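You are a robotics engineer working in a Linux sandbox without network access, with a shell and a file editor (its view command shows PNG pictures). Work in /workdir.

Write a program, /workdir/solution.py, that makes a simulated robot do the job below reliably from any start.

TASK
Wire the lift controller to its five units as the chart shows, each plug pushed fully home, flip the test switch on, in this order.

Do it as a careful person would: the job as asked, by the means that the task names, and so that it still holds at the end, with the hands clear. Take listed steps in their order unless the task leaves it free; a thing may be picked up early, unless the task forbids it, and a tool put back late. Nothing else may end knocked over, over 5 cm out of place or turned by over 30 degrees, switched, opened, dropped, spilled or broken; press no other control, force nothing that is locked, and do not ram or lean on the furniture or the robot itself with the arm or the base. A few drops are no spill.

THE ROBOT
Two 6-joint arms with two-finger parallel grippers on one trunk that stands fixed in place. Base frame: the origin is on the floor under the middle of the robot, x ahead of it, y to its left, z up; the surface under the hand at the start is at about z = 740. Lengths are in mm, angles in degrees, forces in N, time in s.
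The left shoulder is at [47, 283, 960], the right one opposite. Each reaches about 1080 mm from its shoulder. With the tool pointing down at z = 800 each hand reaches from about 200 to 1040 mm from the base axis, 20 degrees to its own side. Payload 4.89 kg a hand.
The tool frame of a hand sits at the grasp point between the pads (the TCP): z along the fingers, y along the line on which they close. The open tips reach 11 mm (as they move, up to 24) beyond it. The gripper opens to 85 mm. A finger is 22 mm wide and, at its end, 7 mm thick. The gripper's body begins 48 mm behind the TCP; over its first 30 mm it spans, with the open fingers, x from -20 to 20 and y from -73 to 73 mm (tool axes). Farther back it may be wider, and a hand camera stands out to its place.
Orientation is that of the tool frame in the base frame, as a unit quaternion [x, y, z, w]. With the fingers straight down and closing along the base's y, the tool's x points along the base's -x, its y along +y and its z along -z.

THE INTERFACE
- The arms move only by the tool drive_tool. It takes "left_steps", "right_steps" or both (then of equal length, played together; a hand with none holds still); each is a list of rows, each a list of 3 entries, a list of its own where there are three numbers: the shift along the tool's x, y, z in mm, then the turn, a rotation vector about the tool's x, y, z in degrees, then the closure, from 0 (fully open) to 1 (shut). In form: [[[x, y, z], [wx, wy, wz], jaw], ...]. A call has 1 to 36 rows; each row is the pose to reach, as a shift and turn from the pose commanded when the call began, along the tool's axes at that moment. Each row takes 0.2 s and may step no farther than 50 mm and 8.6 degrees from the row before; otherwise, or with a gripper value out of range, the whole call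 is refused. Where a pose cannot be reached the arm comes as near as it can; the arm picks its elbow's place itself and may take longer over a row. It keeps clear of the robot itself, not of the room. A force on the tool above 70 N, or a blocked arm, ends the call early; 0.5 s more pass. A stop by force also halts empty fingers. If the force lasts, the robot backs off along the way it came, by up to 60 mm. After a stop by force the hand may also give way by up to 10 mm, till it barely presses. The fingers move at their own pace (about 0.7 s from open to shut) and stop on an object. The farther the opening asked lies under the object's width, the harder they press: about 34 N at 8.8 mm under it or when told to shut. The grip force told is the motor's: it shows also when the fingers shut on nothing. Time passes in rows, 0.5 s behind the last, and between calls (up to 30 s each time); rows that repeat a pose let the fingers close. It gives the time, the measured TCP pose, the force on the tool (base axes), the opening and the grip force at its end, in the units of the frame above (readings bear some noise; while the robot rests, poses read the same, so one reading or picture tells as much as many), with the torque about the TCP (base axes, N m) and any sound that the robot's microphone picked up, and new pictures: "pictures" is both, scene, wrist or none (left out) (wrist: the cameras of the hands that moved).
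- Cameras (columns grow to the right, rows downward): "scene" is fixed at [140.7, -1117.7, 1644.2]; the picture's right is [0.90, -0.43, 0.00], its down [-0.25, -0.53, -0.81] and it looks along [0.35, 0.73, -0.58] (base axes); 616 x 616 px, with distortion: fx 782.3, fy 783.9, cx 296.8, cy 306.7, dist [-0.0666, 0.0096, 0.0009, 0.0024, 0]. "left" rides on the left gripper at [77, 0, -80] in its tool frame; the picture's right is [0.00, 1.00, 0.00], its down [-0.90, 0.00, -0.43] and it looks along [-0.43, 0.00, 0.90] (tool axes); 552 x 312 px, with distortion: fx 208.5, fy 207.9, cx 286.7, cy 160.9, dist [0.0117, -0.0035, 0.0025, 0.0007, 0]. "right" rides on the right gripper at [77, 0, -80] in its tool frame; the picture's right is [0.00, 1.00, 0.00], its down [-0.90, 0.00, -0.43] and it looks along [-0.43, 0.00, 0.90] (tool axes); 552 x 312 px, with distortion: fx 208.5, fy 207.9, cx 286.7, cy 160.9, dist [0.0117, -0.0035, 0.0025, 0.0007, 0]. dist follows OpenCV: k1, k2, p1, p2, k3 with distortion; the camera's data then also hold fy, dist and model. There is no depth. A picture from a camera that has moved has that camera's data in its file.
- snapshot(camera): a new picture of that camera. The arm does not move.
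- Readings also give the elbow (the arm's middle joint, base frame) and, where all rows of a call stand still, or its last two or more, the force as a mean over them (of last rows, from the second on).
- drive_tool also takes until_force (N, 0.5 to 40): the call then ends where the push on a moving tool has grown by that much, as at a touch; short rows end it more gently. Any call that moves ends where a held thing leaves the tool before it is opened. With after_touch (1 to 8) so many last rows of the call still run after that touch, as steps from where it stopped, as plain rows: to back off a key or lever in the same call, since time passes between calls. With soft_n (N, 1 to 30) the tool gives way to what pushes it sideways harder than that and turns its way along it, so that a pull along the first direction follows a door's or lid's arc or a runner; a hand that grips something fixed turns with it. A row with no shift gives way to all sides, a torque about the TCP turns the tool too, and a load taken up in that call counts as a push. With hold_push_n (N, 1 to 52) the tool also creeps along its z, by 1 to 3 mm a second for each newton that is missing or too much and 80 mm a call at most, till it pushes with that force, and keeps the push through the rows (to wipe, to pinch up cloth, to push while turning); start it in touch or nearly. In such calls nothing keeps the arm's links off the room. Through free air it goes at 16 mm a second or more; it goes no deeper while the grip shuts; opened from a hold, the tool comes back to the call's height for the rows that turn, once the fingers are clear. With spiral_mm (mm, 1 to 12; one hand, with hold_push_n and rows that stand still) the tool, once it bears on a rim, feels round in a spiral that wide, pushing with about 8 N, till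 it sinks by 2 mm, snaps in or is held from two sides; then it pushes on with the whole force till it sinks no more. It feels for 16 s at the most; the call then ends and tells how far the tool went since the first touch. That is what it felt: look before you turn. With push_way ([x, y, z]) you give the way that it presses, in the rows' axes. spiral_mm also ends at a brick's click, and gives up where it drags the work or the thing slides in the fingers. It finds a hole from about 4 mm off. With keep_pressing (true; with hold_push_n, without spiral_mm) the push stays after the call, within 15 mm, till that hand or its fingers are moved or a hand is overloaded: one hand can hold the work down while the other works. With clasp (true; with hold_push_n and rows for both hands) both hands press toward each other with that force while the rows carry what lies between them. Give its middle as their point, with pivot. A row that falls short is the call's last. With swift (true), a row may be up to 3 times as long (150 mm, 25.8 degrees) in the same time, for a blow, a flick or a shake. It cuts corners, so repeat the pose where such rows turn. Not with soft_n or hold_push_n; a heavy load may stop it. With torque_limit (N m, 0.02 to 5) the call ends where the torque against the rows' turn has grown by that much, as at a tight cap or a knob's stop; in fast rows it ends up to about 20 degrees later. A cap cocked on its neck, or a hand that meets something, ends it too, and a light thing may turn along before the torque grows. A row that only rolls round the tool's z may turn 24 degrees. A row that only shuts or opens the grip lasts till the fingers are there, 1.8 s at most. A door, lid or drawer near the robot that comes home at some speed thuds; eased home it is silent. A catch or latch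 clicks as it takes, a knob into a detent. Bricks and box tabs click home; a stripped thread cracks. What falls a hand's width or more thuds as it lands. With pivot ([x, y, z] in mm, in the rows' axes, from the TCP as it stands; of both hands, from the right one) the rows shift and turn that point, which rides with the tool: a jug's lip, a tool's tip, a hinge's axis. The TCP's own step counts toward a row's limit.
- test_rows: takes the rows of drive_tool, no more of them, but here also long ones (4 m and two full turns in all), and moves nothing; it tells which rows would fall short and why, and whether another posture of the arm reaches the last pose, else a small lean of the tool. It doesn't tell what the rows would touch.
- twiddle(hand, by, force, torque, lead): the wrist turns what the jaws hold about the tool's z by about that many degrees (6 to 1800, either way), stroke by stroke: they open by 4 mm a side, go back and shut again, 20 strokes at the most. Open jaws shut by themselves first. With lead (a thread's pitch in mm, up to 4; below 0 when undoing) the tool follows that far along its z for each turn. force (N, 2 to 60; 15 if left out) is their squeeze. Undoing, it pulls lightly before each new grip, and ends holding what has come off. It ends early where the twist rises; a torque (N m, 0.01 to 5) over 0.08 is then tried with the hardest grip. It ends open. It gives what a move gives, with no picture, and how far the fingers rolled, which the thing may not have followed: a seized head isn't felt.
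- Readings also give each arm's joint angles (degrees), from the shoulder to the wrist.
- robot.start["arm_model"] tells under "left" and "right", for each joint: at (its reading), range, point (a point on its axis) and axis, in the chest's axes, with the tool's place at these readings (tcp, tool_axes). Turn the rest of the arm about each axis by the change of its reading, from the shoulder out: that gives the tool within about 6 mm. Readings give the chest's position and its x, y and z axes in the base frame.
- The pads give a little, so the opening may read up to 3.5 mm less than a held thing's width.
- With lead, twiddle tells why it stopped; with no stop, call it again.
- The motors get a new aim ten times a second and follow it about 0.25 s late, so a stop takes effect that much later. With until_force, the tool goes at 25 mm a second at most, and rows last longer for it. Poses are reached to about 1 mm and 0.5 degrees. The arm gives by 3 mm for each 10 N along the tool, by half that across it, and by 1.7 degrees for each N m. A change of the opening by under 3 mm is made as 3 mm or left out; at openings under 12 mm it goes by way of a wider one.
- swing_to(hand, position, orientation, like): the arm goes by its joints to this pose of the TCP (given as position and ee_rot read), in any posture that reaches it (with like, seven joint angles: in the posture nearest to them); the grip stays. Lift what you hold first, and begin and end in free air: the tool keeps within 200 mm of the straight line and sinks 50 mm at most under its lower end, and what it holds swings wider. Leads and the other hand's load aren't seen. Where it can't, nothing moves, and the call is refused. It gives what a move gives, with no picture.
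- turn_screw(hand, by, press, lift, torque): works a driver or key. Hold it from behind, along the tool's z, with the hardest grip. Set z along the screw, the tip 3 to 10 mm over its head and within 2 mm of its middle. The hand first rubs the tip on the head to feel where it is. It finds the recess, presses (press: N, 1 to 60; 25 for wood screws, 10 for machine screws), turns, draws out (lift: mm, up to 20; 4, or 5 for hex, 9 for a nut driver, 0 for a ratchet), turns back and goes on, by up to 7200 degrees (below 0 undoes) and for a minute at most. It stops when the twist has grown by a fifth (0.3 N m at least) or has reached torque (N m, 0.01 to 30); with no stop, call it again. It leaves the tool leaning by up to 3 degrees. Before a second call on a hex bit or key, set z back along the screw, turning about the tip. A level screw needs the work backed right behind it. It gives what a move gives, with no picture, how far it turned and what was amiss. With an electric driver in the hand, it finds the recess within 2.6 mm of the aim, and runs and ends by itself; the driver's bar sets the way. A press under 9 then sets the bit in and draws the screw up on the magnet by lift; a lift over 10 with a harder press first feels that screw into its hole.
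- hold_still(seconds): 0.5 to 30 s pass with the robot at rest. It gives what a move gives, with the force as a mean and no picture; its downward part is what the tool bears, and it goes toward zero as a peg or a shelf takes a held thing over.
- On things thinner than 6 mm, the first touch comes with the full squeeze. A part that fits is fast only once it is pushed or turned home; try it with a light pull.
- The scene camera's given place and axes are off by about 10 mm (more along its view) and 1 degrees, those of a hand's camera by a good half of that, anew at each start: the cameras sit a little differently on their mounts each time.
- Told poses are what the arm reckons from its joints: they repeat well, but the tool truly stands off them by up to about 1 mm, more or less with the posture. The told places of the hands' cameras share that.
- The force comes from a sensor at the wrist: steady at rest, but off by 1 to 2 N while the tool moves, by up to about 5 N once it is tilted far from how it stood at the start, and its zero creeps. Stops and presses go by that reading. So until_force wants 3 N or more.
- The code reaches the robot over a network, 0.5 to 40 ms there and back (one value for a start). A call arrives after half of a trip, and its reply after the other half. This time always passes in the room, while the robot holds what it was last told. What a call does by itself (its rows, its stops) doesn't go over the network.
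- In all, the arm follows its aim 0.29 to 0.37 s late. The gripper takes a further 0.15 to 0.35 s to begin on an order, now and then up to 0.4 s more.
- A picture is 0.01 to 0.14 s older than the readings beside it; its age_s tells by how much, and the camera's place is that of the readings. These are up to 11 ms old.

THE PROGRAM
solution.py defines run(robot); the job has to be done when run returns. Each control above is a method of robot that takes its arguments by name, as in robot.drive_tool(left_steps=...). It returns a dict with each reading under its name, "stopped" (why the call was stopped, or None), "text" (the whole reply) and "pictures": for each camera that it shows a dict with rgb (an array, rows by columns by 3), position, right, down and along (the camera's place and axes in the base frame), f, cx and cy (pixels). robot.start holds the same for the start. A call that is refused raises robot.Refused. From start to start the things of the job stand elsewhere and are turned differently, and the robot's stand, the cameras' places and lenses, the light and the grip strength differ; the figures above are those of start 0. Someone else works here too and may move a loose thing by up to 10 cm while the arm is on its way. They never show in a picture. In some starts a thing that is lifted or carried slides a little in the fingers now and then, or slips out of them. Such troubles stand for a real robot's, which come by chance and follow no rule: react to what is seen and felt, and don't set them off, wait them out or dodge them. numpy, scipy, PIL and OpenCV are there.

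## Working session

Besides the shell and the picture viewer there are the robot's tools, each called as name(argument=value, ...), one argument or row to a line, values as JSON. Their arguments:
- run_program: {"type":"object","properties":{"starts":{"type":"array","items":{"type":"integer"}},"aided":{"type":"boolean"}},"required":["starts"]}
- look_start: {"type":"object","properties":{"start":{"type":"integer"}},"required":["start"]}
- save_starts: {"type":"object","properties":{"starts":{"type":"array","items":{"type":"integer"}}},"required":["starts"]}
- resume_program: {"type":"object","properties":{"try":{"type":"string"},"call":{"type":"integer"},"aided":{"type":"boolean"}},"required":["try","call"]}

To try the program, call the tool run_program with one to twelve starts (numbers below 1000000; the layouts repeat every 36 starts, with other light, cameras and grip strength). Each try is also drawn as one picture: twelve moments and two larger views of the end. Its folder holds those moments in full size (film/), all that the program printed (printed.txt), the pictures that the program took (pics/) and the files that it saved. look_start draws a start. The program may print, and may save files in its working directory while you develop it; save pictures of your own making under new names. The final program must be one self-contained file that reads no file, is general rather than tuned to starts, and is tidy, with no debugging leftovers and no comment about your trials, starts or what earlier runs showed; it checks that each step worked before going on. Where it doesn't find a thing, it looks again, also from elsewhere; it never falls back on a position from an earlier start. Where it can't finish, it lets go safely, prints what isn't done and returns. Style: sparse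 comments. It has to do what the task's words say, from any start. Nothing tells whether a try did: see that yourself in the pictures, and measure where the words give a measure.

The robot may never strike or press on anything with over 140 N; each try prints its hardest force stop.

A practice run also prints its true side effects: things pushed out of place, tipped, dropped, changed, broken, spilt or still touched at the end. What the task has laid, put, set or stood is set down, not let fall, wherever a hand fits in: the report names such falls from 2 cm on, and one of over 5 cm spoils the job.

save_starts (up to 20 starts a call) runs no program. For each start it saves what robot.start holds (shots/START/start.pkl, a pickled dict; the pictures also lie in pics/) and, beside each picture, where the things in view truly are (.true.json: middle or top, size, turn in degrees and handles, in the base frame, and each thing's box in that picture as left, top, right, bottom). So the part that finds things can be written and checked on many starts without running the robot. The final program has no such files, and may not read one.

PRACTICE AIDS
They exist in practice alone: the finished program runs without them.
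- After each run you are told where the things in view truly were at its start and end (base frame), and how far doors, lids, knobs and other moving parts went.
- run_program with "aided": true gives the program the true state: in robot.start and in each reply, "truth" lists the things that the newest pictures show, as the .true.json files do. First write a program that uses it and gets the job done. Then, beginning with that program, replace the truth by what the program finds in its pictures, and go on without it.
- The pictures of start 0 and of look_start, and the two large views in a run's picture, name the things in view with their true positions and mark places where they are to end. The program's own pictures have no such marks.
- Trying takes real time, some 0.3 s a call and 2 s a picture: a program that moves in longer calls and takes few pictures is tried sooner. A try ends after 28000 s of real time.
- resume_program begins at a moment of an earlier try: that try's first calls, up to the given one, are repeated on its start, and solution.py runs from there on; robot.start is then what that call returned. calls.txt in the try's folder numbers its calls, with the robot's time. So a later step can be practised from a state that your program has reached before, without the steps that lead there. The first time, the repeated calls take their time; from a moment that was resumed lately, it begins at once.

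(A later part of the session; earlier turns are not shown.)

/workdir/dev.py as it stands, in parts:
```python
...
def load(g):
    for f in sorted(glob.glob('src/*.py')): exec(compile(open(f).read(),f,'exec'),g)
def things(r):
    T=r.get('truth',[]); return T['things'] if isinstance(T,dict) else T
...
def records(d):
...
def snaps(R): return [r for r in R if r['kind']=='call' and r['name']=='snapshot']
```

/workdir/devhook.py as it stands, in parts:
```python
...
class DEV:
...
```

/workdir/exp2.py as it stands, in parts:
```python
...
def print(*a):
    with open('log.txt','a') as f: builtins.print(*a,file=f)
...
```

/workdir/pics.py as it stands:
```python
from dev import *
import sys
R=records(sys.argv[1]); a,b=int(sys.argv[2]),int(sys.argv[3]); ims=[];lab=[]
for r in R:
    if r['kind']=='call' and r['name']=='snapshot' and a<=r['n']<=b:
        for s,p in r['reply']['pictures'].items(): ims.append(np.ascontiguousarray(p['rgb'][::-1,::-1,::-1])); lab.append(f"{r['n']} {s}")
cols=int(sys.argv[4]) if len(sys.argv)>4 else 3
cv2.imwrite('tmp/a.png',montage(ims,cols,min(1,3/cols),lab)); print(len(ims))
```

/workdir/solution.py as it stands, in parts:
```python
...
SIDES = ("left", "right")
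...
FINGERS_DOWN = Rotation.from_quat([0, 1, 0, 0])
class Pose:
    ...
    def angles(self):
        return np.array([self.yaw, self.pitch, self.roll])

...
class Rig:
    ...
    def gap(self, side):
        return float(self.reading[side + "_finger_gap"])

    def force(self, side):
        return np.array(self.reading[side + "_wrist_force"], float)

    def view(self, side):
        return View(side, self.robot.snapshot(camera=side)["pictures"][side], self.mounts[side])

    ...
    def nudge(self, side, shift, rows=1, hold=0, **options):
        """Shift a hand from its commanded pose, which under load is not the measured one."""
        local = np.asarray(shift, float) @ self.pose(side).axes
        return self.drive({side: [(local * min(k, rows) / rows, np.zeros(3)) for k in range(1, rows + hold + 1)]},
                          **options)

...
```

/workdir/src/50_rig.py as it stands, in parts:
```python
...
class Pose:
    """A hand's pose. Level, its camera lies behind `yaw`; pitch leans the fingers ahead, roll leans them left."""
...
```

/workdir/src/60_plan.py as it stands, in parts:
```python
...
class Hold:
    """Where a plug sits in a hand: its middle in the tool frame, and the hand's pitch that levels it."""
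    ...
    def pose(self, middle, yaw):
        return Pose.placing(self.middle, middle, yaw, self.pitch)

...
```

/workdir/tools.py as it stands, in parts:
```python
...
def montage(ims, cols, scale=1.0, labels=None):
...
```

View /workdir/tmp/a.png

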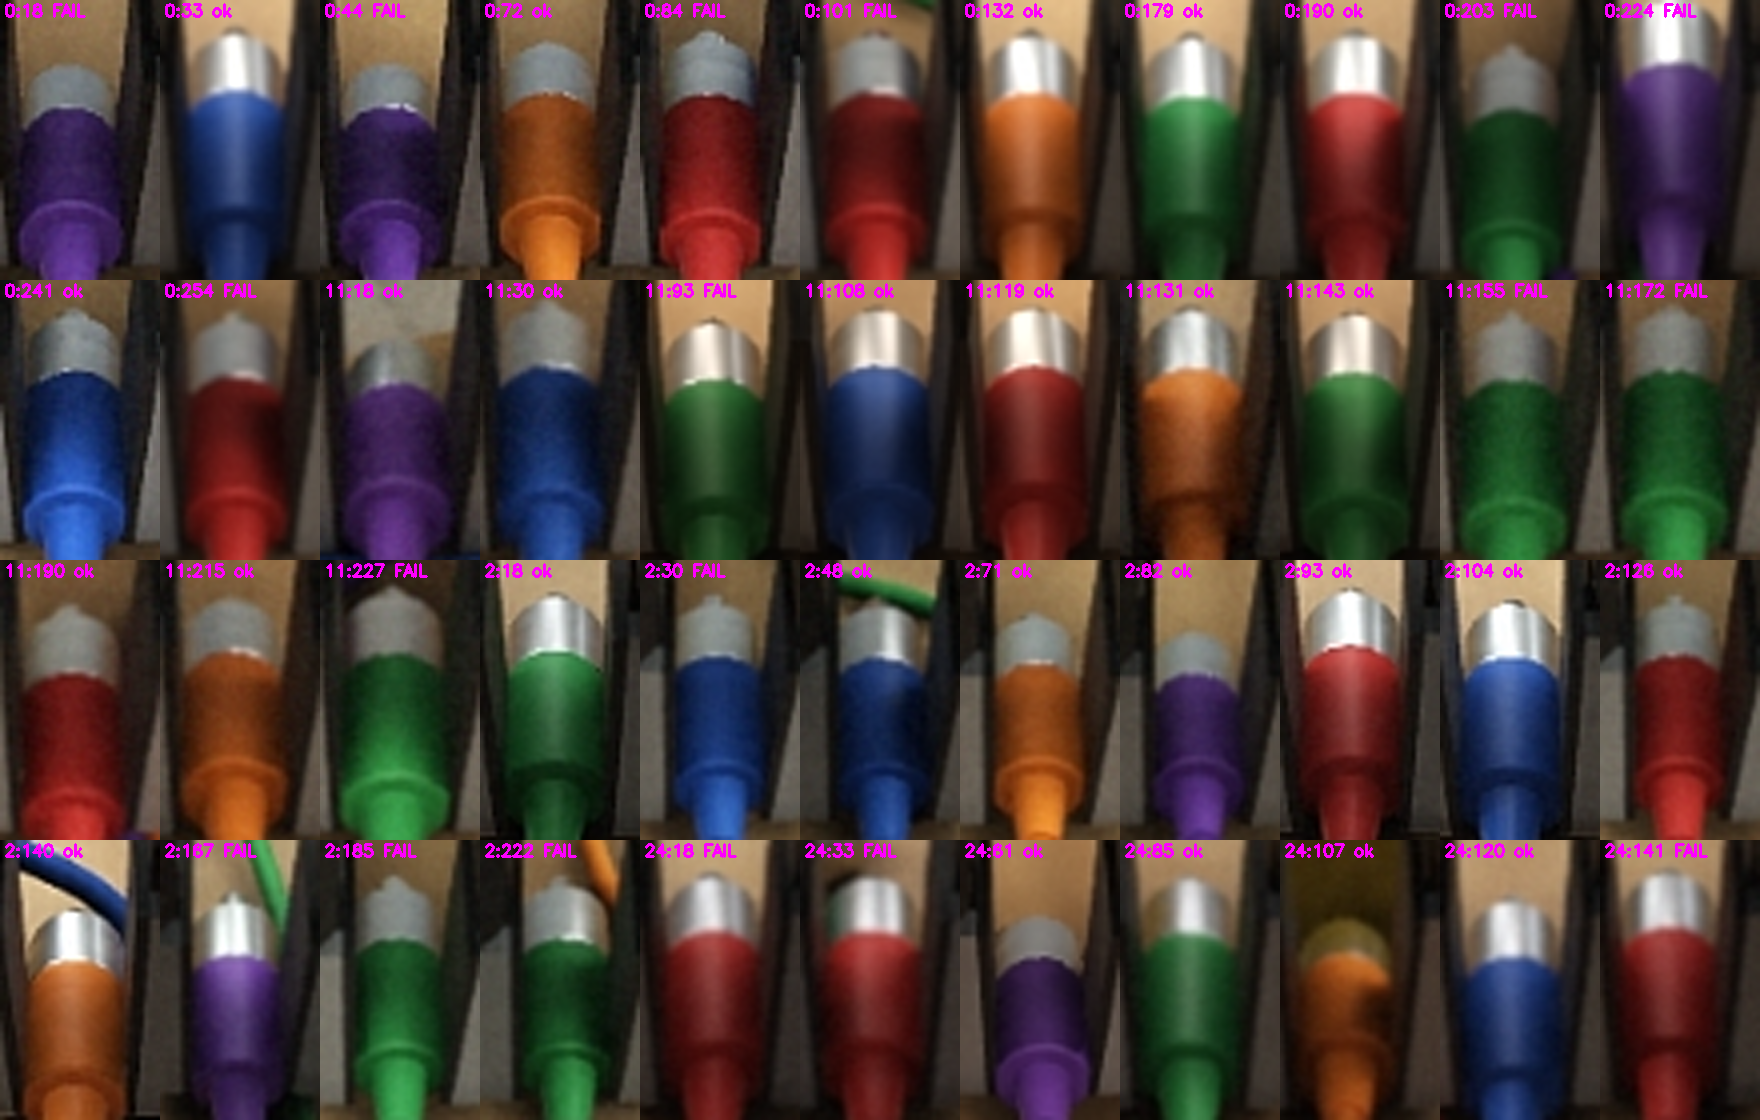

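```bash
cd /workdir && cat build.py; cat exp4.py | head -60; sed -n 45,58p runs/011_start7/calls.txt | cut -c1-200; grep -n "^\[\(4[5-9]\|5[0-5]\) " runs/011_start7/log.txt | cut -c1-250
```

```text
import glob, sys, re
src=''.join(open(f).read() for f in sorted(glob.glob('src/*.py')))
if 'final' in sys.argv:
    src=''.join(l for l in src.splitlines(True) if not l.rstrip().endswith('# DEV'))
else:
    src+='\n\n'+open('devhook.py').read()
compile(src,'solution.py','exec'); open('solution.py','w').write(src); print(len(src.splitlines()),'lines')
def run(robot):
    robot=DEV(robot); rig=Rig(robot)
    rig.asked_gap['right']=28
    rig.move({'right':[Pose([620,-100,900],0)],'left':[Pose([620,150,940],-90,64.5)]},settle=1)
    dbg(rig.pose('right').position, rig.pose('left').position, rig.pose('left').angles(), rig.reading['left_joint angles'], rig.reach['left'].margin(rig.pose('left')))
    rig.view('left')
    rig.move({'right':[Pose([620,-100,900],90)]},settle=1); rig.view('left')
    dbg(rig.pose('right').angles(),rig.reading['right_joint angles'], rig.reach['right'].margin(rig.pose('right')))
    rig.move({'right':[Pose([600,-560,800],0)],'left':[Pose([620,250,1000],0,0)]},settle=1)
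    for gap in (28,15,6):
        rig.move({'right':[Pose([600,-560,772],0)]}); rig.grip('right',gap)
        rig.move({'right':[Pose([600,-560,758],0)]},stride=2.5,until_force=4); dbg('gap',rig.gap('right'),rig.pose('right').position,rig.force('right'),rig.reading['text'][-60:])
    rig.asked_gap['right']=32
    rig.move({'right':[Pose([600,-560,950],0),Pose([815,-125,950],45),Pose([815,-125,880],45)]},settle=1); rig.view('right')
    rig.move({'right':[Pose([815,-125,855],45)]},stride=5,until_force=5); dbg(rig.pose('right').position)
    dbg('grip',rig.grip('right',0),rig.force('right'),rig.reading['right_torque'])
    for k in range(10):
        rig.drive({'right':[(np.zeros(3),[0,0,5]),(np.zeros(3),[0,0,10])]},torque_limit=1.5)
        dbg(rig.pose('right').angles(),rig.force('right'),rig.reading['right_torque'],rig.gap('right'))
    rig.grip('right',32)
    rig.move({'right':[Pose([815,-125,900],-45),Pose([880,-125,900],0)]},settle=1); rig.view('right')
    rig.asked_gap['right']=85
    rig.move({'right':[Pose([800,-125,1000],0),Pose([740,-90,1010],0,62)]},settle=1); rig.view('right')
45 66.0 s drive_tool
46 67.7 s drive_tool
47 69.2 s drive_tool
48 70.5 s drive_tool
49 70.5 s snapshot
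50 81.6 s drive_tool
51 81.6 s snapshot
52 84.2 s drive_tool
53 89.0 s drive_tool
54 90.3 s drive_tool
55 91.8 s drive_tool
56 91.8 s snapshot
57 94.1 s drive_tool
58 94.1 s snapshot
125:[45 135s] survey 
133:[45 135s]   clutter red [557.86 117.65 747.5 ] 0.0 0.26 122.03
134:[45 135s]   option port 4 red 3.67 left firm=True 0.50 [89.71  3.    0.  ] 22
135:[45 135s]   clutter blue [533.1  295.42 747.5 ] 0.0 0.0 45.05
136:[45 135s]   option port 2 blue 3.33 left firm=True -0.23 [90.21  3.    0.  ] 28.0
137:[45 135s]   clutter blue [ 582.21 -279.92  747.5 ] 0.0 0.33 -5.83
138:[45 135s]   option TILT blue 4.21 None
139:[45 135s]   clutter green [606.51 273.06 747.5 ] 0.0 0.07 16.82
140:[45 135s]   option port 5 green 3.13 left firm=True -0.07 [88.89  3.    0.  ] 22
141:[45 135s]   clutter green [ 594.63 -302.92  747.5 ] 0.0 0.12 -7.1
142:[45 135s]   option HORN green 4.39 None
143:[45 135s]   clutter orange [650.12 247.33 747.5 ] 0.0 0.07 17.07
144:[45 135s]   option BEACON orange 0.61 left firm=True -0.17 [81.71  8.    0.  ] 22
145:[45 135s]   clutter orange [ 625.81 -325.63  747.5 ] 0.0 0.24 2.82
146:[45 135s]   option port 3 orange 3.88 right firm=True 0.83 [-92.54   3.     0.  ] 22
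147:[45 135s] === doing BEACON orange left plug
148:[46 140s] close-up [(array([650.7 , 247.75, 747.5 ]), 82, np.float64(1.57))]
149:[46 140s]   clutter orange [650.7  247.75 747.5 ] 0.0 0.02 17.48
150:[49 144s] lowered 0.8 [-1.28  0.   19.24] 4.76 [82.36  7.64  0.02]
151:[50 146s] gripped 14.7 28.7
152:[50 146s] in hand 0.8
153:[51 152s] carried True 14.7 [ 0.2 -0.1 -0.1]
154:[51 152s] in hand 0.8
155:[53 172s]    >> ['the left tool went since the first touch: [3.3, -0.7, -0.5]']
156:[53 172s] pushed BEACON [-5.08  0.15 -0.53] [-5.7 -9.1 -1. ] 14.7
157:[54 174s] in hand -0.0
158:[54 174s] lay down [574.2  295.36 766.9 ] [74.87  7.64  0.  ]
159:[55 184s] carried True 14.7 [0.3 0.5 0.5]
```

```bash
cd /workdir && python3 - <<'EOF'
from dev import *
load(globals())
for d in sorted(glob.glob('runs/011*')):
    R=records(d); print(d)
    setup=[r for r in R if r.get('tag')=='setup'][0]
    sw=[t for r in snaps(R) for t in things(r['reply']) if t['name']=='test switch'][0]['pivot']
    X=sw[0]-50; Y=sw[1]+75
    ys=[90,345,45,-285,0,215,-45,-375,-90,-195]
    P=np.array(setup['points']); T=np.array([[X,Y+y,785] for y in ys])
    print(' socket err x',(P-T)[:,0],'\n  y',(P-T)[:,1],'\n  z',(P-T)[:,2])
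    for i,r in enumerate(R):
        if r['kind']=='call' and r['args'].get('spiral_mm'):
            rep=r['reply']; side='left' if 'left_steps' in r['args'] else 'right'
            ins=[q for q in R[:i] if q.get('tag')=='inspect'][-1]
            pre=[q for q in R[:i] if q['kind']=='call' and q['name']=='snapshot'][-1]['reply']
            P_=ins['pose']; pose=Pose(P_['position'],P_['yaw'],P_['pitch'],P_['roll']); H=Hold(ins['prior']['middle'],ins['prior']['pitch'])
            c=[t for t in things(pre) if 'plug' in t['name'] and t['name'].startswith(ins['colour'])]
            t=min(c,key=lambda t:np.linalg.norm(np.array(t['centre'])-pose.position))
            k=np.argmin(np.abs(T[:,1]-t['centre'][1]))
            off=np.array(t['centre'])-(T[k]+[-31.7-25+5.7,0,36])
            print('  ',r['n'],side,ins['colour'],'SNAP' if 'snap' in rep['text'] else '----','off',off,'yaw',t['yaw'],'tilt',t['tilt'],t['foot_top_z'], [l[:100] for l in rep['text'].split('\n') if 'first touch' in l or 'went' in l])
EOF
```

```text
runs/011_start0
 socket err x [-0.59 -0.44 -0.6  -0.69 -0.63 -0.62 -0.68 -0.7  -0.67 -0.82] 
  y [ 0.15  0.73  0.06  0.01 -0.01  0.42  0.03  0.06 -0.01  0.12] 
  z [ 0.01  0.08 -0.   -0.12 -0.01  0.11 -0.03 -0.09  0.    0.  ]
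   18 left purple ---- off [-1.  0.  0.] yaw -90.0 tilt 90 [812.0, 830.0] ['the left tool went since the first touch: [3.2, 0.2, 0.2]']
   33 right blue SNAP off [-1.  0. -1.] yaw 91.0 tilt 90 [812.0, 828.0] ['the right tool went since the first touch: [7.7, -0.3, 0.9]']
   44 left purple ---- off [-1.  0.  0.] yaw -88.0 tilt 90 [812.0, 830.0] ['the left tool went since the first touch: [8.0, -0.1, 3.0]']
   72 left orange SNAP off [-2.  1.  0.] yaw -89.0 tilt 91 [811.0, 831.0] ['the left tool went since the first touch: [9.1, 0.0, 1.7]']
   84 left red ---- off [-2.  1.  0.] yaw -90.0 tilt 90 [813.0, 828.0] ['the left tool went since the first touch: [2.6, -0.1, 0.8]']
   101 right red ---- off [-1.  1.  0.] yaw -89.0 tilt 90 [811.0, 831.0] ['the right tool went since the first touch: [6.0, 0.4, 2.7]']
   132 right orange SNAP off [ 1.  0. -1.] yaw -91.0 tilt 90 [809.0, 830.0] ['the right tool went since the first touch: [8.4, 0.2, -0.1]']
   179 right green SNAP off [-2.  1. -1.] yaw -100.0 tilt 90 [812.0, 828.0] ['the right tool went since the first touch: [8.4, 0.0, 0.5]']
   190 right red SNAP off [-1. -1.  0.] yaw -91.0 tilt 91 [811.0, 832.0] ['the right tool went since the first touch: [8.1, -0.2, 0.9]']
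   203 right green ---- off [-1.  0.  0.] yaw -90.0 tilt 90 [810.0, 831.0] ['the right tool went since the first touch: [3.8, 0.1, -2.3]']
   224 right purple ---- off [ 0. -1.  6.] yaw -97.0 tilt 96 [813.0, 840.0] ['the right tool went since the first touch: [0.1, -2.5, 4.8]']
   241 left blue SNAP off [-3.  1.  0.] yaw -87.0 tilt 90 [812.0, 830.0] ['the left tool went since the first touch: [7.5, -0.1, 0.7]']
   254 right red ---- off [ 1.  0. -1.] yaw -90.0 tilt 90 [809.0, 830.0] ['the right tool went since the first touch: [6.2, 0.4, 2.6]']
runs/011_start11
 socket err x [-0.93 -0.94 -1.02 -0.99 -1.01 -0.86 -0.94 -1.35 -0.94 -1.06] 
  y [-0.09 -0.18  0.03  0.17  0.12 -0.15  0.19  0.21  0.25  0.14] 
  z [ 0.03 -0.04  0.07 -0.1   0.04  0.06 -0.02 -0.09 -0.07 -0.05]
   18 left purple SNAP off [-2.  0.  0.] yaw -95.0 tilt 89 [812.0, 830.0] ['the left tool went since the first touch: [7.2, 0.0, 0.9]']
   30 left blue SNAP off [-1.  0.  1.] yaw -90.0 tilt 90 [814.0, 830.0] ['the left tool went since the first touch: [8.5, -0.3, 1.8]']
   93 right green ---- off [-1. -1.  0.] yaw 88.0 tilt 90 [813.0, 829.0] ['the right tool went since the first touch: [7.5, 0.5, 3.2]']
   108 right blue SNAP off [-2.  0. -1.] yaw 74.0 tilt 89 [812.0, 829.0] ['the right tool went since the first touch: [7.1, 0.0, 0.6]']
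   119 right red SNAP off [-2. -1.  0.] yaw 131.0 tilt 90 [814.0, 829.0] ['the right tool went since the first touch: [8.7, 0.1, 1.4]']
   131 left orange SNAP off [0. 0. 0.] yaw 90.0 tilt 90 [813.0, 830.0] ['the left tool went since the first touch: [8.9, -0.5, 1.8]']
   143 right green SNAP off [-1. -1.  0.] yaw -90.0 tilt 90 [810.0, 831.0] ['the right tool went since the first touch: [8.1, 0.1, 1.9]']
   155 left green ---- off [-3.  0. -1.] yaw -89.0 tilt 90 [809.0, 830.0] ['the left tool went since the first touch: [6.0, 0.0, 2.8]']
   172 left green ---- off [-2.  1.  1.] yaw 90.0 tilt 90 [813.0, 830.0] ['the left tool went since the first touch: [6.4, 0.0, 2.9]']
   190 left red SNAP off [-2.  0.  0.] yaw -89.0 tilt 90 [812.0, 830.0] ['the left tool went since the first touch: [8.1, -0.2, 1.2]']
   215 left orange SNAP off [1. 0. 1.] yaw -92.0 tilt 90 [814.0, 830.0] ['the left tool went since the first touch: [9.0, 0.0, 1.2]']
   227 left green ---- off [-3.  0.  0.] yaw 90.0 tilt 90 [813.0, 829.0] ['the left tool went since the first touch: [5.6, 0.1, 2.5]']
runs/011_start2
 socket err x [ 0.24  0.41  0.24 -0.29  0.12  0.31  0.07 -0.59  0.04 -0.16] 
  y [-0.89 -0.68 -0.77  0.2  -0.72 -0.98 -0.58  0.63 -0.44 -0.19] 
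  z [-0.06  0.08 -0.03 -0.09  0.01  0.08 -0.05 -0.03 -0.04 -0.03]
   18 right green SNAP off [ 0. -1.  0.] yaw 92.0 tilt 90 [812.0, 830.0] ['the right tool went since the first touch: [7.9, 0.2, 0.9]']
   30 left blue ---- off [ 1.  0. -1.] yaw -83.0 tilt 90 [813.0, 828.0] ['the left tool went since the first touch: [3.8, -1.0, 0.2]']
   48 left blue SNAP off [ 0. -1.  0.] yaw 91.0 tilt 90 [811.0, 831.0] ['the left tool went since the first touch: [8.6, 0.5, 1.3]']
   71 left orange SNAP off [ 2. -1.  0.] yaw -87.0 tilt 90 [812.0, 829.0] ['the left tool went since the first touch: [7.9, 0.2, 0.1]']
   82 left purple SNAP off [ 1.  0. -1.] yaw -89.0 tilt 90 [811.0, 830.0] ['the left tool went since the first touch: [8.8, 0.9, 0.3]']
   93 right red SNAP off [ 0.  2. -1.] yaw 107.0 tilt 90 [812.0, 828.0] ['the right tool went since the first touch: [8.4, -0.2, 0.9]']
   104 right blue SNAP off [-1.  1. -1.] yaw 88.0 tilt 90 [812.0, 828.0] ['the right tool went since the first touch: [8.3, -0.2, 0.8]']
   126 left red SNAP off [1. 0. 0.] yaw -90.0 tilt 90 [811.0, 830.0] ['the left tool went since the first touch: [10.0, -0.3, 0.3]']
   140 right orange SNAP off [-1. -1.  1.] yaw -87.0 tilt 87 [810.0, 834.0] ['the right tool went since the first touch: [8.4, 0.5, 0.1]']
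   167 left purple ---- off [-1.  0. -1.] yaw -90.0 tilt 90 [810.0, 830.0] ['the left tool went since the first touch: [2.9, -0.6, 0.1]']
   185 left green ---- off [1. 0. 0.] yaw -86.0 tilt 90 [812.0, 829.0] ['the left tool went since the first touch: [3.6, -0.3, 2.1]']
   222 left green ---- off [0. 0. 0.] yaw -90.0 tilt 90 [812.0, 829.0] ['the left tool went since the first touch: [3.3, 0.6, -1.4]']
runs/011_start24
 socket err x [ 0.03  0.39 -0.05 -0.48 -0.14  0.23 -0.13 -0.88 -0.2  -0.44] 
  y [0.24 0.74 0.25 0.51 0.28 0.38 0.42 0.48 0.44 0.48] 
  z [-0.02  0.01  0.01 -0.    0.02 -0.04 -0.04 -0.13  0.02 -0.02]
   18 right red ---- off [-1.  1. -1.] yaw 116.0 tilt 90 [813.0, 828.0] ['the right tool went since the first touch: [3.0, -0.6, -1.5]']
   33 right red ---- off [-2.  0.  0.] yaw -79.0 tilt 88 [812.0, 831.0] ['the right tool went since the first touch: [5.6, 0.9, 2.5]']
   61 left purple SNAP off [-1.  1.  0.] yaw 90.0 tilt 90 [813.0, 829.0] ['the left tool went since the first touch: [8.3, 0.0, 1.6]']
   85 right green SNAP off [-2.  0.  1.] yaw 87.0 tilt 89 [813.0, 832.0] ['the right tool went since the first touch: [8.1, 0.1, 1.3]']
   107 right orange SNAP off [0. 1. 1.] yaw 89.0 tilt 90 [813.0, 831.0] ['the right tool went since the first touch: [7.9, 0.7, 2.2]']
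   120 right blue SNAP off [-1.  0.  0.] yaw -93.0 tilt 90 [812.0, 830.0] ['the right tool went since the first touch: [9.0, 0.1, 1.9]']
   141 right red ---- off [-1.  0. -1.] yaw 88.0 tilt 90 [811.0, 829.0] ['the right tool went since the first touch: [2.6, -1.0, -2.5]']
   156 right red ---- off [-2.  0.  0.] yaw 89.0 tilt 90 [811.0, 831.0] ['the right tool went since the first touch: [6.2, 0.1, 2.6]']
   172 left blue SNAP off [-2.  0. -1.] yaw -85.0 tilt 92 [809.0, 831.0] ['the left tool went since the first touch: [6.4, -0.2, 1.1]']
   200 left red SNAP off [-1.  0. -1.] yaw 99.0 tilt 95 [808.0, 832.0] ['the left tool went since the first touch: [8.3, -0.1, 1.4]']
   236 right purple SNAP off [-2.  0.  2.] yaw -165.0 tilt 98 [812.0, 835.0] ['the right tool went since the first touch: [11.1, 0.0, -1.8]']
   248 right red ---- off [-2.  1.  0.] yaw 87.0 tilt 92 [810.0, 832.0] ['the right tool went since the first touch: [3.2, -1.2, -0.8]']
runs/011_start31
 socket err x [-0.4  -0.28 -0.33 -0.03 -0.29 -0.43 -0.37 -0.29 -0.09 -0.08] 
  y [-0.58 -0.96 -0.54 -0.52 -0.53 -0.73 -0.55 -0.29 -0.51 -0.57] 
  z [-0.    0.06 -0.02 -0.12  0.01  0.07  0.05  0.09 -0.06 -0.09]
   18 left purple SNAP off [-1.  0.  0.] yaw 35.0 tilt 90 [813.0, 829.0] ['the left tool went since the first touch: [14.6, 0.0, 1.7]']
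   29 right blue SNAP off [0. 0. 0.] yaw 85.0 tilt 90 [813.0, 829.0] ['the right tool went since the first touch: [7.2, 0.1, 0.4]']
   40 left orange SNAP off [ 0.  0. -1.] yaw -88.0 tilt 90 [812.0, 829.0] ['the left tool went since the first touch: [8.4, -0.1, 0.3]']
   51 right red SNAP off [-1. -1.  0.] yaw 90.0 tilt 90 [813.0, 829.0] ['the right tool went since the first touch: [8.3, 0.0, 0.6]']
   62 right green SNAP off [ 0. -1.  0.] yaw 90.0 tilt 90 [811.0, 830.0] ['the right tool went since the first touch: [7.8, 0.1, -0.2]']
   108 right orange ---- off [3. 0. 1.] yaw -91.0 tilt 96 [810.0, 833.0] ['the right tool went since the first touch: [1.9, 0.1, 5.5]']
   125 right orange SNAP off [0. 0. 0.] yaw -90.0 tilt 90 [811.0, 831.0] ['the right tool went since the first touch: [9.0, 0.0, 1.5]']
   139 right green ---- off [ 2. -1. -1.] yaw -90.0 tilt 90 [809.0, 831.0] ['the right tool went since the first touch: [4.4, 1.1, 1.6]']
   158 right purple ---- off [-1. -1. -2.] yaw -89.0 tilt 90 [809.0, 829.0] ['the right tool went since the first touch: [7.6, -0.2, 2.3]']
   175 right purple ---- off [-4. -1.  4.] yaw 85.0 tilt 73 [808.0, 841.0] ['the right tool went since the first touch: [3.3, 0.2, 2.5]']
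   223 right purple ---- off [-2. -1.  0.] yaw 89.0 tilt 85 [810.0, 832.0] ['the right tool went since the first touch: [6.5, 0.3, 2.0]']
   250 right blue SNAP off [ 1.  0. -1.] yaw -96.0 tilt 89 [811.0, 828.0] ['the right tool went since the first touch: [8.0, 0.3, -0.2]']
runs/011_start7
 socket err x [-0.33  0.41 -0.39 -0.98 -0.46 -0.08 -0.51 -1.29 -0.55 -0.81] 
  y [-0.8  -0.28 -0.81 -0.95 -0.77 -0.66 -0.81 -0.85 -0.83 -0.91] 
  z [-0.   -0.09 -0.02  0.03 -0.01  0.01  0.04  0.08 -0.04  0.01]
   18 left purple SNAP off [1. 1. 0.] yaw -93.0 tilt 90 [813.0, 829.0] ['the left tool went since the first touch: [7.6, 0.1, 0.7]']
   29 right red SNAP off [-2.  0.  0.] yaw 110.0 tilt 93 [811.0, 831.0] ['the right tool went since the first touch: [7.9, 0.2, 1.2]']
   41 right purple SNAP off [-2.  0. -1.] yaw -91.0 tilt 90 [811.0, 829.0] ['the right tool went since the first touch: [7.5, 0.0, 0.7]']
   53 left orange ---- off [1. 1. 0.] yaw -83.0 tilt 90 [813.0, 828.0] ['the left tool went since the first touch: [3.3, -0.7, -0.5]']
   71 right orange SNAP off [0. 0. 1.] yaw -95.0 tilt 93 [810.0, 833.0] ['the right tool went since the first touch: [9.3, 0.4, 0.6]']
   84 left blue SNAP off [ 0.  1. -2.] yaw -89.0 tilt 90 [808.0, 829.0] ['the left tool went since the first touch: [6.5, -0.2, 0.7]']
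   97 right green SNAP off [-1.  1.  1.] yaw 102.0 tilt 97 [809.0, 835.0] ['the right tool went since the first touch: [11.0, 0.2, -0.8]']
   108 right blue SNAP off [-2. -1.  0.] yaw -92.0 tilt 93 [810.0, 832.0] ['the right tool went since the first touch: [8.3, -0.2, 1.2]']
   119 left orange ---- off [ 2.  2. -2.] yaw -89.0 tilt 90 [809.0, 830.0] ['the left tool went since the first touch: [3.3, 0.8, 1.5]']
   136 left red SNAP off [2. 0. 0.] yaw -78.0 tilt 92 [812.0, 831.0] ['the left tool went since the first touch: [8.5, -0.4, -0.2]']
   175 left green SNAP off [-1.  1. -1.] yaw -92.0 tilt 90 [811.0, 828.0] ['the left tool went since the first touch: [7.5, -0.1, 1.6]']
   187 left orange ---- off [0. 1. 0.] yaw -89.0 tilt 90 [812.0, 829.0] ['the left tool went since the first touch: [3.4, -1.3, -2.7]']
   202 left orange ---- off [1. 0. 0.] yaw -89.0 tilt 95 [810.0, 831.0] ['the left tool went since the first touch: [3.2, -0.6, 1.3]']
   227 left orange ---- off [1. 0. 0.] yaw -90.0 tilt 92 [811.0, 831.0] ['the left tool went since the first touch: [3.5, -1.4, 1.6]']
```

```bash
cd /workdir && awk '$2>148 && $2<176' runs/011_start7/calls.txt; cat > mkexp.py <<'EOF'
import glob,sys
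src=''.join(open(f).read() for f in sorted(glob.glob('src/*.py')))+'\n\n'+open('devhook.py').read()+'\n\n'+open(sys.argv[1]).read()
compile(src,'solution.py','exec'); open('solution.py','w').write(src)
EOF
cat > exp5.py <<'EOF'
class Lite(Rig):
    def __init__(self, robot):
        self.robot=robot; self.reading=robot.start; self.mounts={s:np.zeros(6) for s in SIDES}; self.sounds=[]
        self.asked_gap={s:(0 if robot.start[s+'_grasp_force']>10 else 28) for s in SIDES}
    def pose(self, side):
        turn = Rotation.from_quat(self.reading[side + "_ee_rot"]) * FINGERS_DOWN.inv()
        yaw, roll, pitch = turn.as_euler("ZXY", degrees=True)
        return Pose(self.reading[side + "_position"], yaw, -pitch, roll)
def tp(col,pos):
    T=DEV.truth; T=T['things'] if isinstance(T,dict) else T
    c=[t for t in T if t['name']==col+' plug']
    t=min(c,key=lambda t:np.linalg.norm(np.array(t['centre'])-pos)); return t['centre'],t['tilt'],t['yaw']
def run(robot):
    robot=DEV(robot); rig=Lite(robot); side='left' if rig.asked_gap['left']==0 else 'right'
    p0=rig.pose(side).position
    for k in range(26):
        rig.nudge(side,[1.0 if k>3 else 1.5,0,0],hold=2)
        if k%2: rig.view(side)
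        P=rig.pose(side)
        print(k,P.position-p0,P.angles(),rig.force(side),np.array(rig.reading[side+'_torque']),rig.gap(side),rig.sounds,tp('orange',P.position) if k%2 else '')
        if rig.sounds or rig.force(side)[0]<-50: break
EOF
python3 mkexp.py exp5.py
```

```text
86 151.9 s drive_tool
87 151.9 s snapshot
88 154.5 s drive_tool
89 172.4 s drive_tool
90 173.9 s drive_tool
91 173.9 s snapshot
```

resume_program(
  try="011_start7",
  call=88,
  aided=true,
)

```text
start 7: the program ran to its end; ended at 174 s after 22 calls; force stops 0; side effects: lift orange lead b is still touched; picture: runs/012_start7/film.png
truly, at the start (base frame, mm): red lead middle [551.0, -95.0, 744.0]; red plug middle [553.0, 176.0, 747.0], turned -156.0 degrees; red plug middle [524.0, -369.0, 747.0], turned 16.0 degrees; blue lead middle [541.0, 8.0, 746.0]; blue plug middle [514.0, 301.0, 747.0], turned 3.0 degrees; blue plug middle [565.0, -284.0, 747.0], turned -179.0 degrees; green lead middle [601.0, -14.0, 743.0]; green plug middle [605.0, 280.0, 747.0], turned 19.0 degrees; green plug middle [594.0, -308.0, 747.0], turned 147.0 degrees; orange lead middle [639.0, -39.0, 743.0]; orange plug middle [626.0, -333.0, 747.0], turned 79.0 degrees; orange plug middle [651.0, 254.0, 747.0], turned 0.0 degrees; purple lead middle [691.0, 11.0, 743.0]; purple plug middle [668.0, -282.0, 747.0], turned 77.0 degrees; purple plug middle [712.0, 304.0, 747.0], turned -2.0 degrees; test switch middle [815.0, -75.0, 833.0], turned to 0.0 degrees (shut 0.0, open 90.0)
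truly, at the end (base frame, mm): red lead middle [600.0, -162.0, 753.0]; red plug middle [558.0, 124.0, 748.0], turned 21.0 degrees; red plug middle [748.0, -375.0, 785.0], turned 81.0 degrees; blue lead middle [557.0, 8.0, 745.0]; blue plug middle [532.0, 301.0, 748.0], turned 1.0 degrees; blue plug middle [582.0, -284.0, 747.0], turned 176.0 degrees; green lead middle [593.0, -14.0, 743.0]; green plug middle [596.0, 280.0, 748.0], turned -5.0 degrees; green plug middle [595.0, -308.0, 747.0], turned -1.0 degrees; orange lead middle [633.0, -7.0, 751.0]; orange plug middle [626.0, -296.0, 748.0], turned -180.0 degrees; orange plug middle [748.0, 215.0, 785.0], turned -98.0 degrees; purple lead middle [635.0, 186.0, 761.0]; purple plug middle [748.0, 90.0, 785.0], turned -85.0 degrees; purple plug middle [749.0, 345.0, 785.0], turned -80.0 degrees; test switch middle [815.0, -75.0, 833.0], turned to 0.0 degrees (shut 0.0, open 90.0)
truly, parts that move: test switch turns from 0 (shut) to 90 (open) degrees: 0 at the start, 0 to 0 on the way, 0 at the end
0 [1.6 0.4 0. ] [-0.34  7.68  0.02] [ 0.1  0.  -0.2] [0.   0.02 0.02] 14.7 [] 
1 [ 2.8 -0.4 -0.1] [-0.34  7.68  0.02] [ 0.1 -0.1 -0.1] [0.01 0.01 0.02] 14.7 [] ([738.0, 215.0, 785.0], 90, -85.0)
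2 [ 4.1  0.  -0.3] [-0.34  7.68  0.02] [-0.8 -0.1 -0.3] [0.   0.06 0.01] 14.7 [] 
3 [ 5.3  0.  -0.4] [-0.46  7.57  0.03] [-3.7  0.2  0.3] [0.04 0.1  0.02] 14.7 [] ([741.0, 215.0, 785.0], 90, -90.0)
4 [ 5.9 -0.2 -0.3] [-0.34  7.45  0.02] [-4.9  0.7  0.8] [-0.01  0.19  0.03] 14.7 [] 
5 [ 6.2 -0.2 -0.2] [-0.34  7.45  0.02] [-6.   0.6  0.5] [0.03 0.16 0.04] 14.7 [] ([742.0, 215.0, 785.0], 90, -93.0)
6 [ 6.7 -0.3 -0.2] [-0.22  7.34  0.13] [-8.5  1.8  1.3] [0.04 0.22 0.08] 14.7 [] 
7 [ 7.3 -0.1 -0.1] [-0.22  7.34  0.13] [-8.8  1.9  1. ] [0.05 0.18 0.09] 14.7 [] ([743.0, 215.0, 785.0], 90, -96.0)
8 [7.7 0.  0. ] [-0.34  7.22  0.02] [-10.9   0.5   1.3] [0.   0.21 0.02] 14.7 [] 
9 [ 8.3  0.1 -0.1] [-0.34  7.11  0.14] [-13.6   1.3   2. ] [0.05 0.21 0.07] 14.7 [] ([743.0, 215.0, 785.0], 90, -101.0)
10 [ 8.5  0.1 -0.1] [-0.34  7.11  0.14] [-14.6   1.8   2.1] [0.   0.21 0.05] 14.7 [] 
11 [ 9.2 -0.1 -0.1] [-0.34  6.99  0.14] [-17.9   1.    3.1] [0.04 0.26 0.04] 14.7 [] ([744.0, 215.0, 785.0], 89, -105.0)
12 [ 9.6 -0.2 -0.1] [-0.22  6.88  0.13] [-20.4   2.2   3.9] [0.02 0.24 0.08] 14.7 [] 
13 [ 9.7 -0.3  0. ] [-0.34  6.77  0.13] [-20.8   2.1   4.1] [0.06 0.29 0.09] 14.7 [] ([745.0, 215.0, 785.0], 89, -107.0)
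14 [12.6 -0.4 -0.1] [-0.21  6.99  0.24] [-15.1   2.8   3.2] [0.04 0.26 0.1 ] 14.7 ['heard: snap']
```

```bash
cd /workdir && cat > calls.py <<'EOF'
from dev import *
import sys
load(globals())
R=records(sys.argv[1]); a,b=int(sys.argv[2]),int(sys.argv[3])
for r in R:
    if r['kind']=='call' and r['name']=='drive_tool' and a<=r['n']<=b:
        rep=r['reply']
        for s in SIDES:
            if s+'_steps' in r['args']:
                yaw,roll,pitch=(Rotation.from_quat(rep[s+'_ee_rot'])*FINGERS_DOWN.inv()).as_euler('ZXY',degrees=True)
                print(r['n'],'%.0fs'%rep['clock'],s,len(r['args'][s+'_steps']),{k:v for k,v in r['args'].items() if 'steps' not in k},np.array(rep[s+'_position']),'%.0f %.0f %.0f'%(yaw,-pitch,roll),np.array(rep[s+'_wrist_force']),rep[s+'_finger_gap'],(rep['stopped'] or '')[:150])
EOF
python3 calls.py runs/011_start2 143 160; python3 pics.py runs/011_start2 143 160 3
```

```text
143 468s right 8 {} [ 668.6 -170.5 1013.7] -0 -5 -0 [ 0.5 -0.1  0.3] 27.6 
144 470s left 5 {} [ 670.   269.1 1013.6] -0 -5 0 [-0.3  0.9  0.4] 28.3 
145 473s right 6 {} [ 584.7 -397.1 1029.6] 0 -0 0 [-0.1  0.6  0.5] 27.6 
146 476s left 13 {} [701.8 -57.3 809.3] -81 0 -0 [-0.3  0.7  0.4] 20.3 
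147 478s left 8 {'until_force': 5} [701.6 -57.5 772.2] -81 0 0 [-0.2  0.6  0.5] 20.3 
148 480s left 5 {'until_force': 4} [701.8 -57.5 764.1] -81 -0 0 [-0.5  0.9  1.7] 20.3 
149 482s left 1 {} [701.8 -57.5 764.1] -80 0 0 [-0.4  1.2  0.9] 2.9 
150 487s left 6 {'until_force': 8} [637.4   8.9 782. ] -66 0 -0 [ 3.5 -0.1  0.8] 2.9 stopped in row 4 (left hand): the force on the tool changed by as much as was asked; the commanded pose now lies on the row's line, as far along as th
151 488s left 2 {'until_force': 5} [638.1   8.9 773.3] -66 0 -0 [ 4.8 -0.4  1.2] 2.9 
152 490s left 4 {'until_force': 4} [638.7   8.3 768.6] -66 0 -0 [ 4.2 -0.4  1.5] 2.9 stopped in row 4 (left hand): the force on the tool changed by as much as was asked; the commanded pose now lies on the row's line, as far along as th
153 491s left 1 {} [637.5   8.9 770.2] -66 -0 0 [ 6.6 -0.9  1.3] 2.9 
154 494s left 1 {} [639.5   8.5 771.7] -66 -0 0 [ 1.2 -0.9  0.7] 19.5 
155 495s left 4 {} [636.9   9.1 816.6] -66 -0 -0 [ 6.4 -1.5 -1.1] 20.3 
156 497s left 11 {} [658.3  30.8 872.1] -55 3 -0 [ 13.1 -16.6  -8.9] 28.1 stopped in row 5 (left hand): the force on the tool passed its limit at 84 N (the readings are from after the stop); the commanded pose is now the mea
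157 500s right 7 {} [ 670.  -170.7 1013.7] 0 -5 -0 [ 0.6 -0.6  0.9] 27.6 
158 502s right 5 {} [ 583.1 -381.2 1030. ] -0 -0 0 [0.  0.6 0.9] 27.6 
159 504s left 5 {} [659.6 -34.3 811.4] -70 2 0 [-0.4  1.   0.2] 22.1 
160 506s left 4 {} [662.3 -40.9 794.4] -71 3 -0 [-0.6  1.3  0.6] 22.1 
6
```

View /workdir/tmp/a.png

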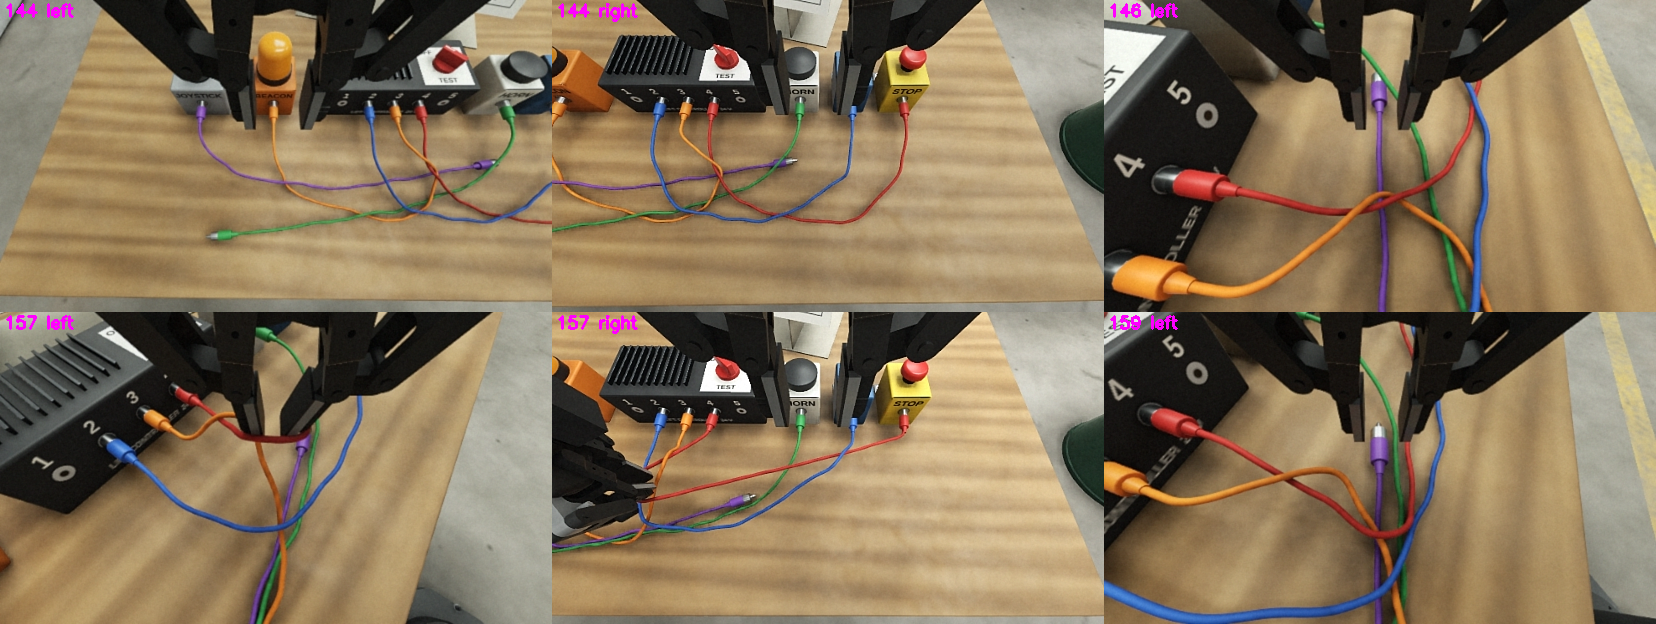

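```bash
cd /workdir && cat > pics2.py <<'EOF'
from dev import *
import sys
ims=[];lab=[];C={}
for a in sys.argv[2:]:
    st,ns=a.split(':'); R=C.setdefault(st,None) or records(f'runs/{sys.argv[1]}_start{st}'); C[st]=R
    for n in ns.split(','):
        side={'l':'left','r':'right'}.get(n[-1]); n=int(n.rstrip('lr'))
        for r in snaps(R):
            if r['n']==n:
                for s,p in r['reply']['pictures'].items():
                    if side in(None,s): ims.append(np.ascontiguousarray(p['rgb'][::-1,::-1,::-1])); lab.append(f"{st}:{n} {s}")
cv2.imwrite('tmp/a.png',montage(ims,3,1,lab)); print(len(ims))
EOF
for s in 31 24 0 11 2; do echo $s $(grep close-up runs/011_start$s/log.txt | sed 's/^\[\([0-9]*\) .*/\1/' | tr '\n' ' '); done; grep -A3 "close-up" runs/011_start24/log.txt | grep -A3 "^\[21[5-9]" | cut -c1-200
```

```text
31 11 22 33 44 55 67 77 100 118 131 150 168 195 205 215 243
24 11 26 54 78 100 112 134 149 165 178 192 216 220 224 228 241
0 11 26 37 54 65 77 94 125 144 158 172 183 195 217 234 247
11 11 23 48 74 86 101 112 124 136 148 165 182 208 220 237 252
2 11 23 41 53 64 75 86 97 109 119 132 159 178 205 215
[216 646s] close-up [(array([ 622.81, -118.72,  747.5 ]), 8, np.float64(1.35))]
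[216 646s]   clutter green [ 622.81 -118.72  747.5 ] 0.25 0.26 1.05
[218 649s] survey 
      red [ 611.93 -339.51  747.5 ] -75 s=1.46 
--
[220 653s] close-up [(array([ 623.07, -118.92,  747.5 ]), 8, np.float64(1.33))]
```

```bash
cd /workdir && python3 pics2.py 011 31:67,100,195 24:216 0:144,158,217 11:237,252 2:109,205 31:131
```

```text
12
```

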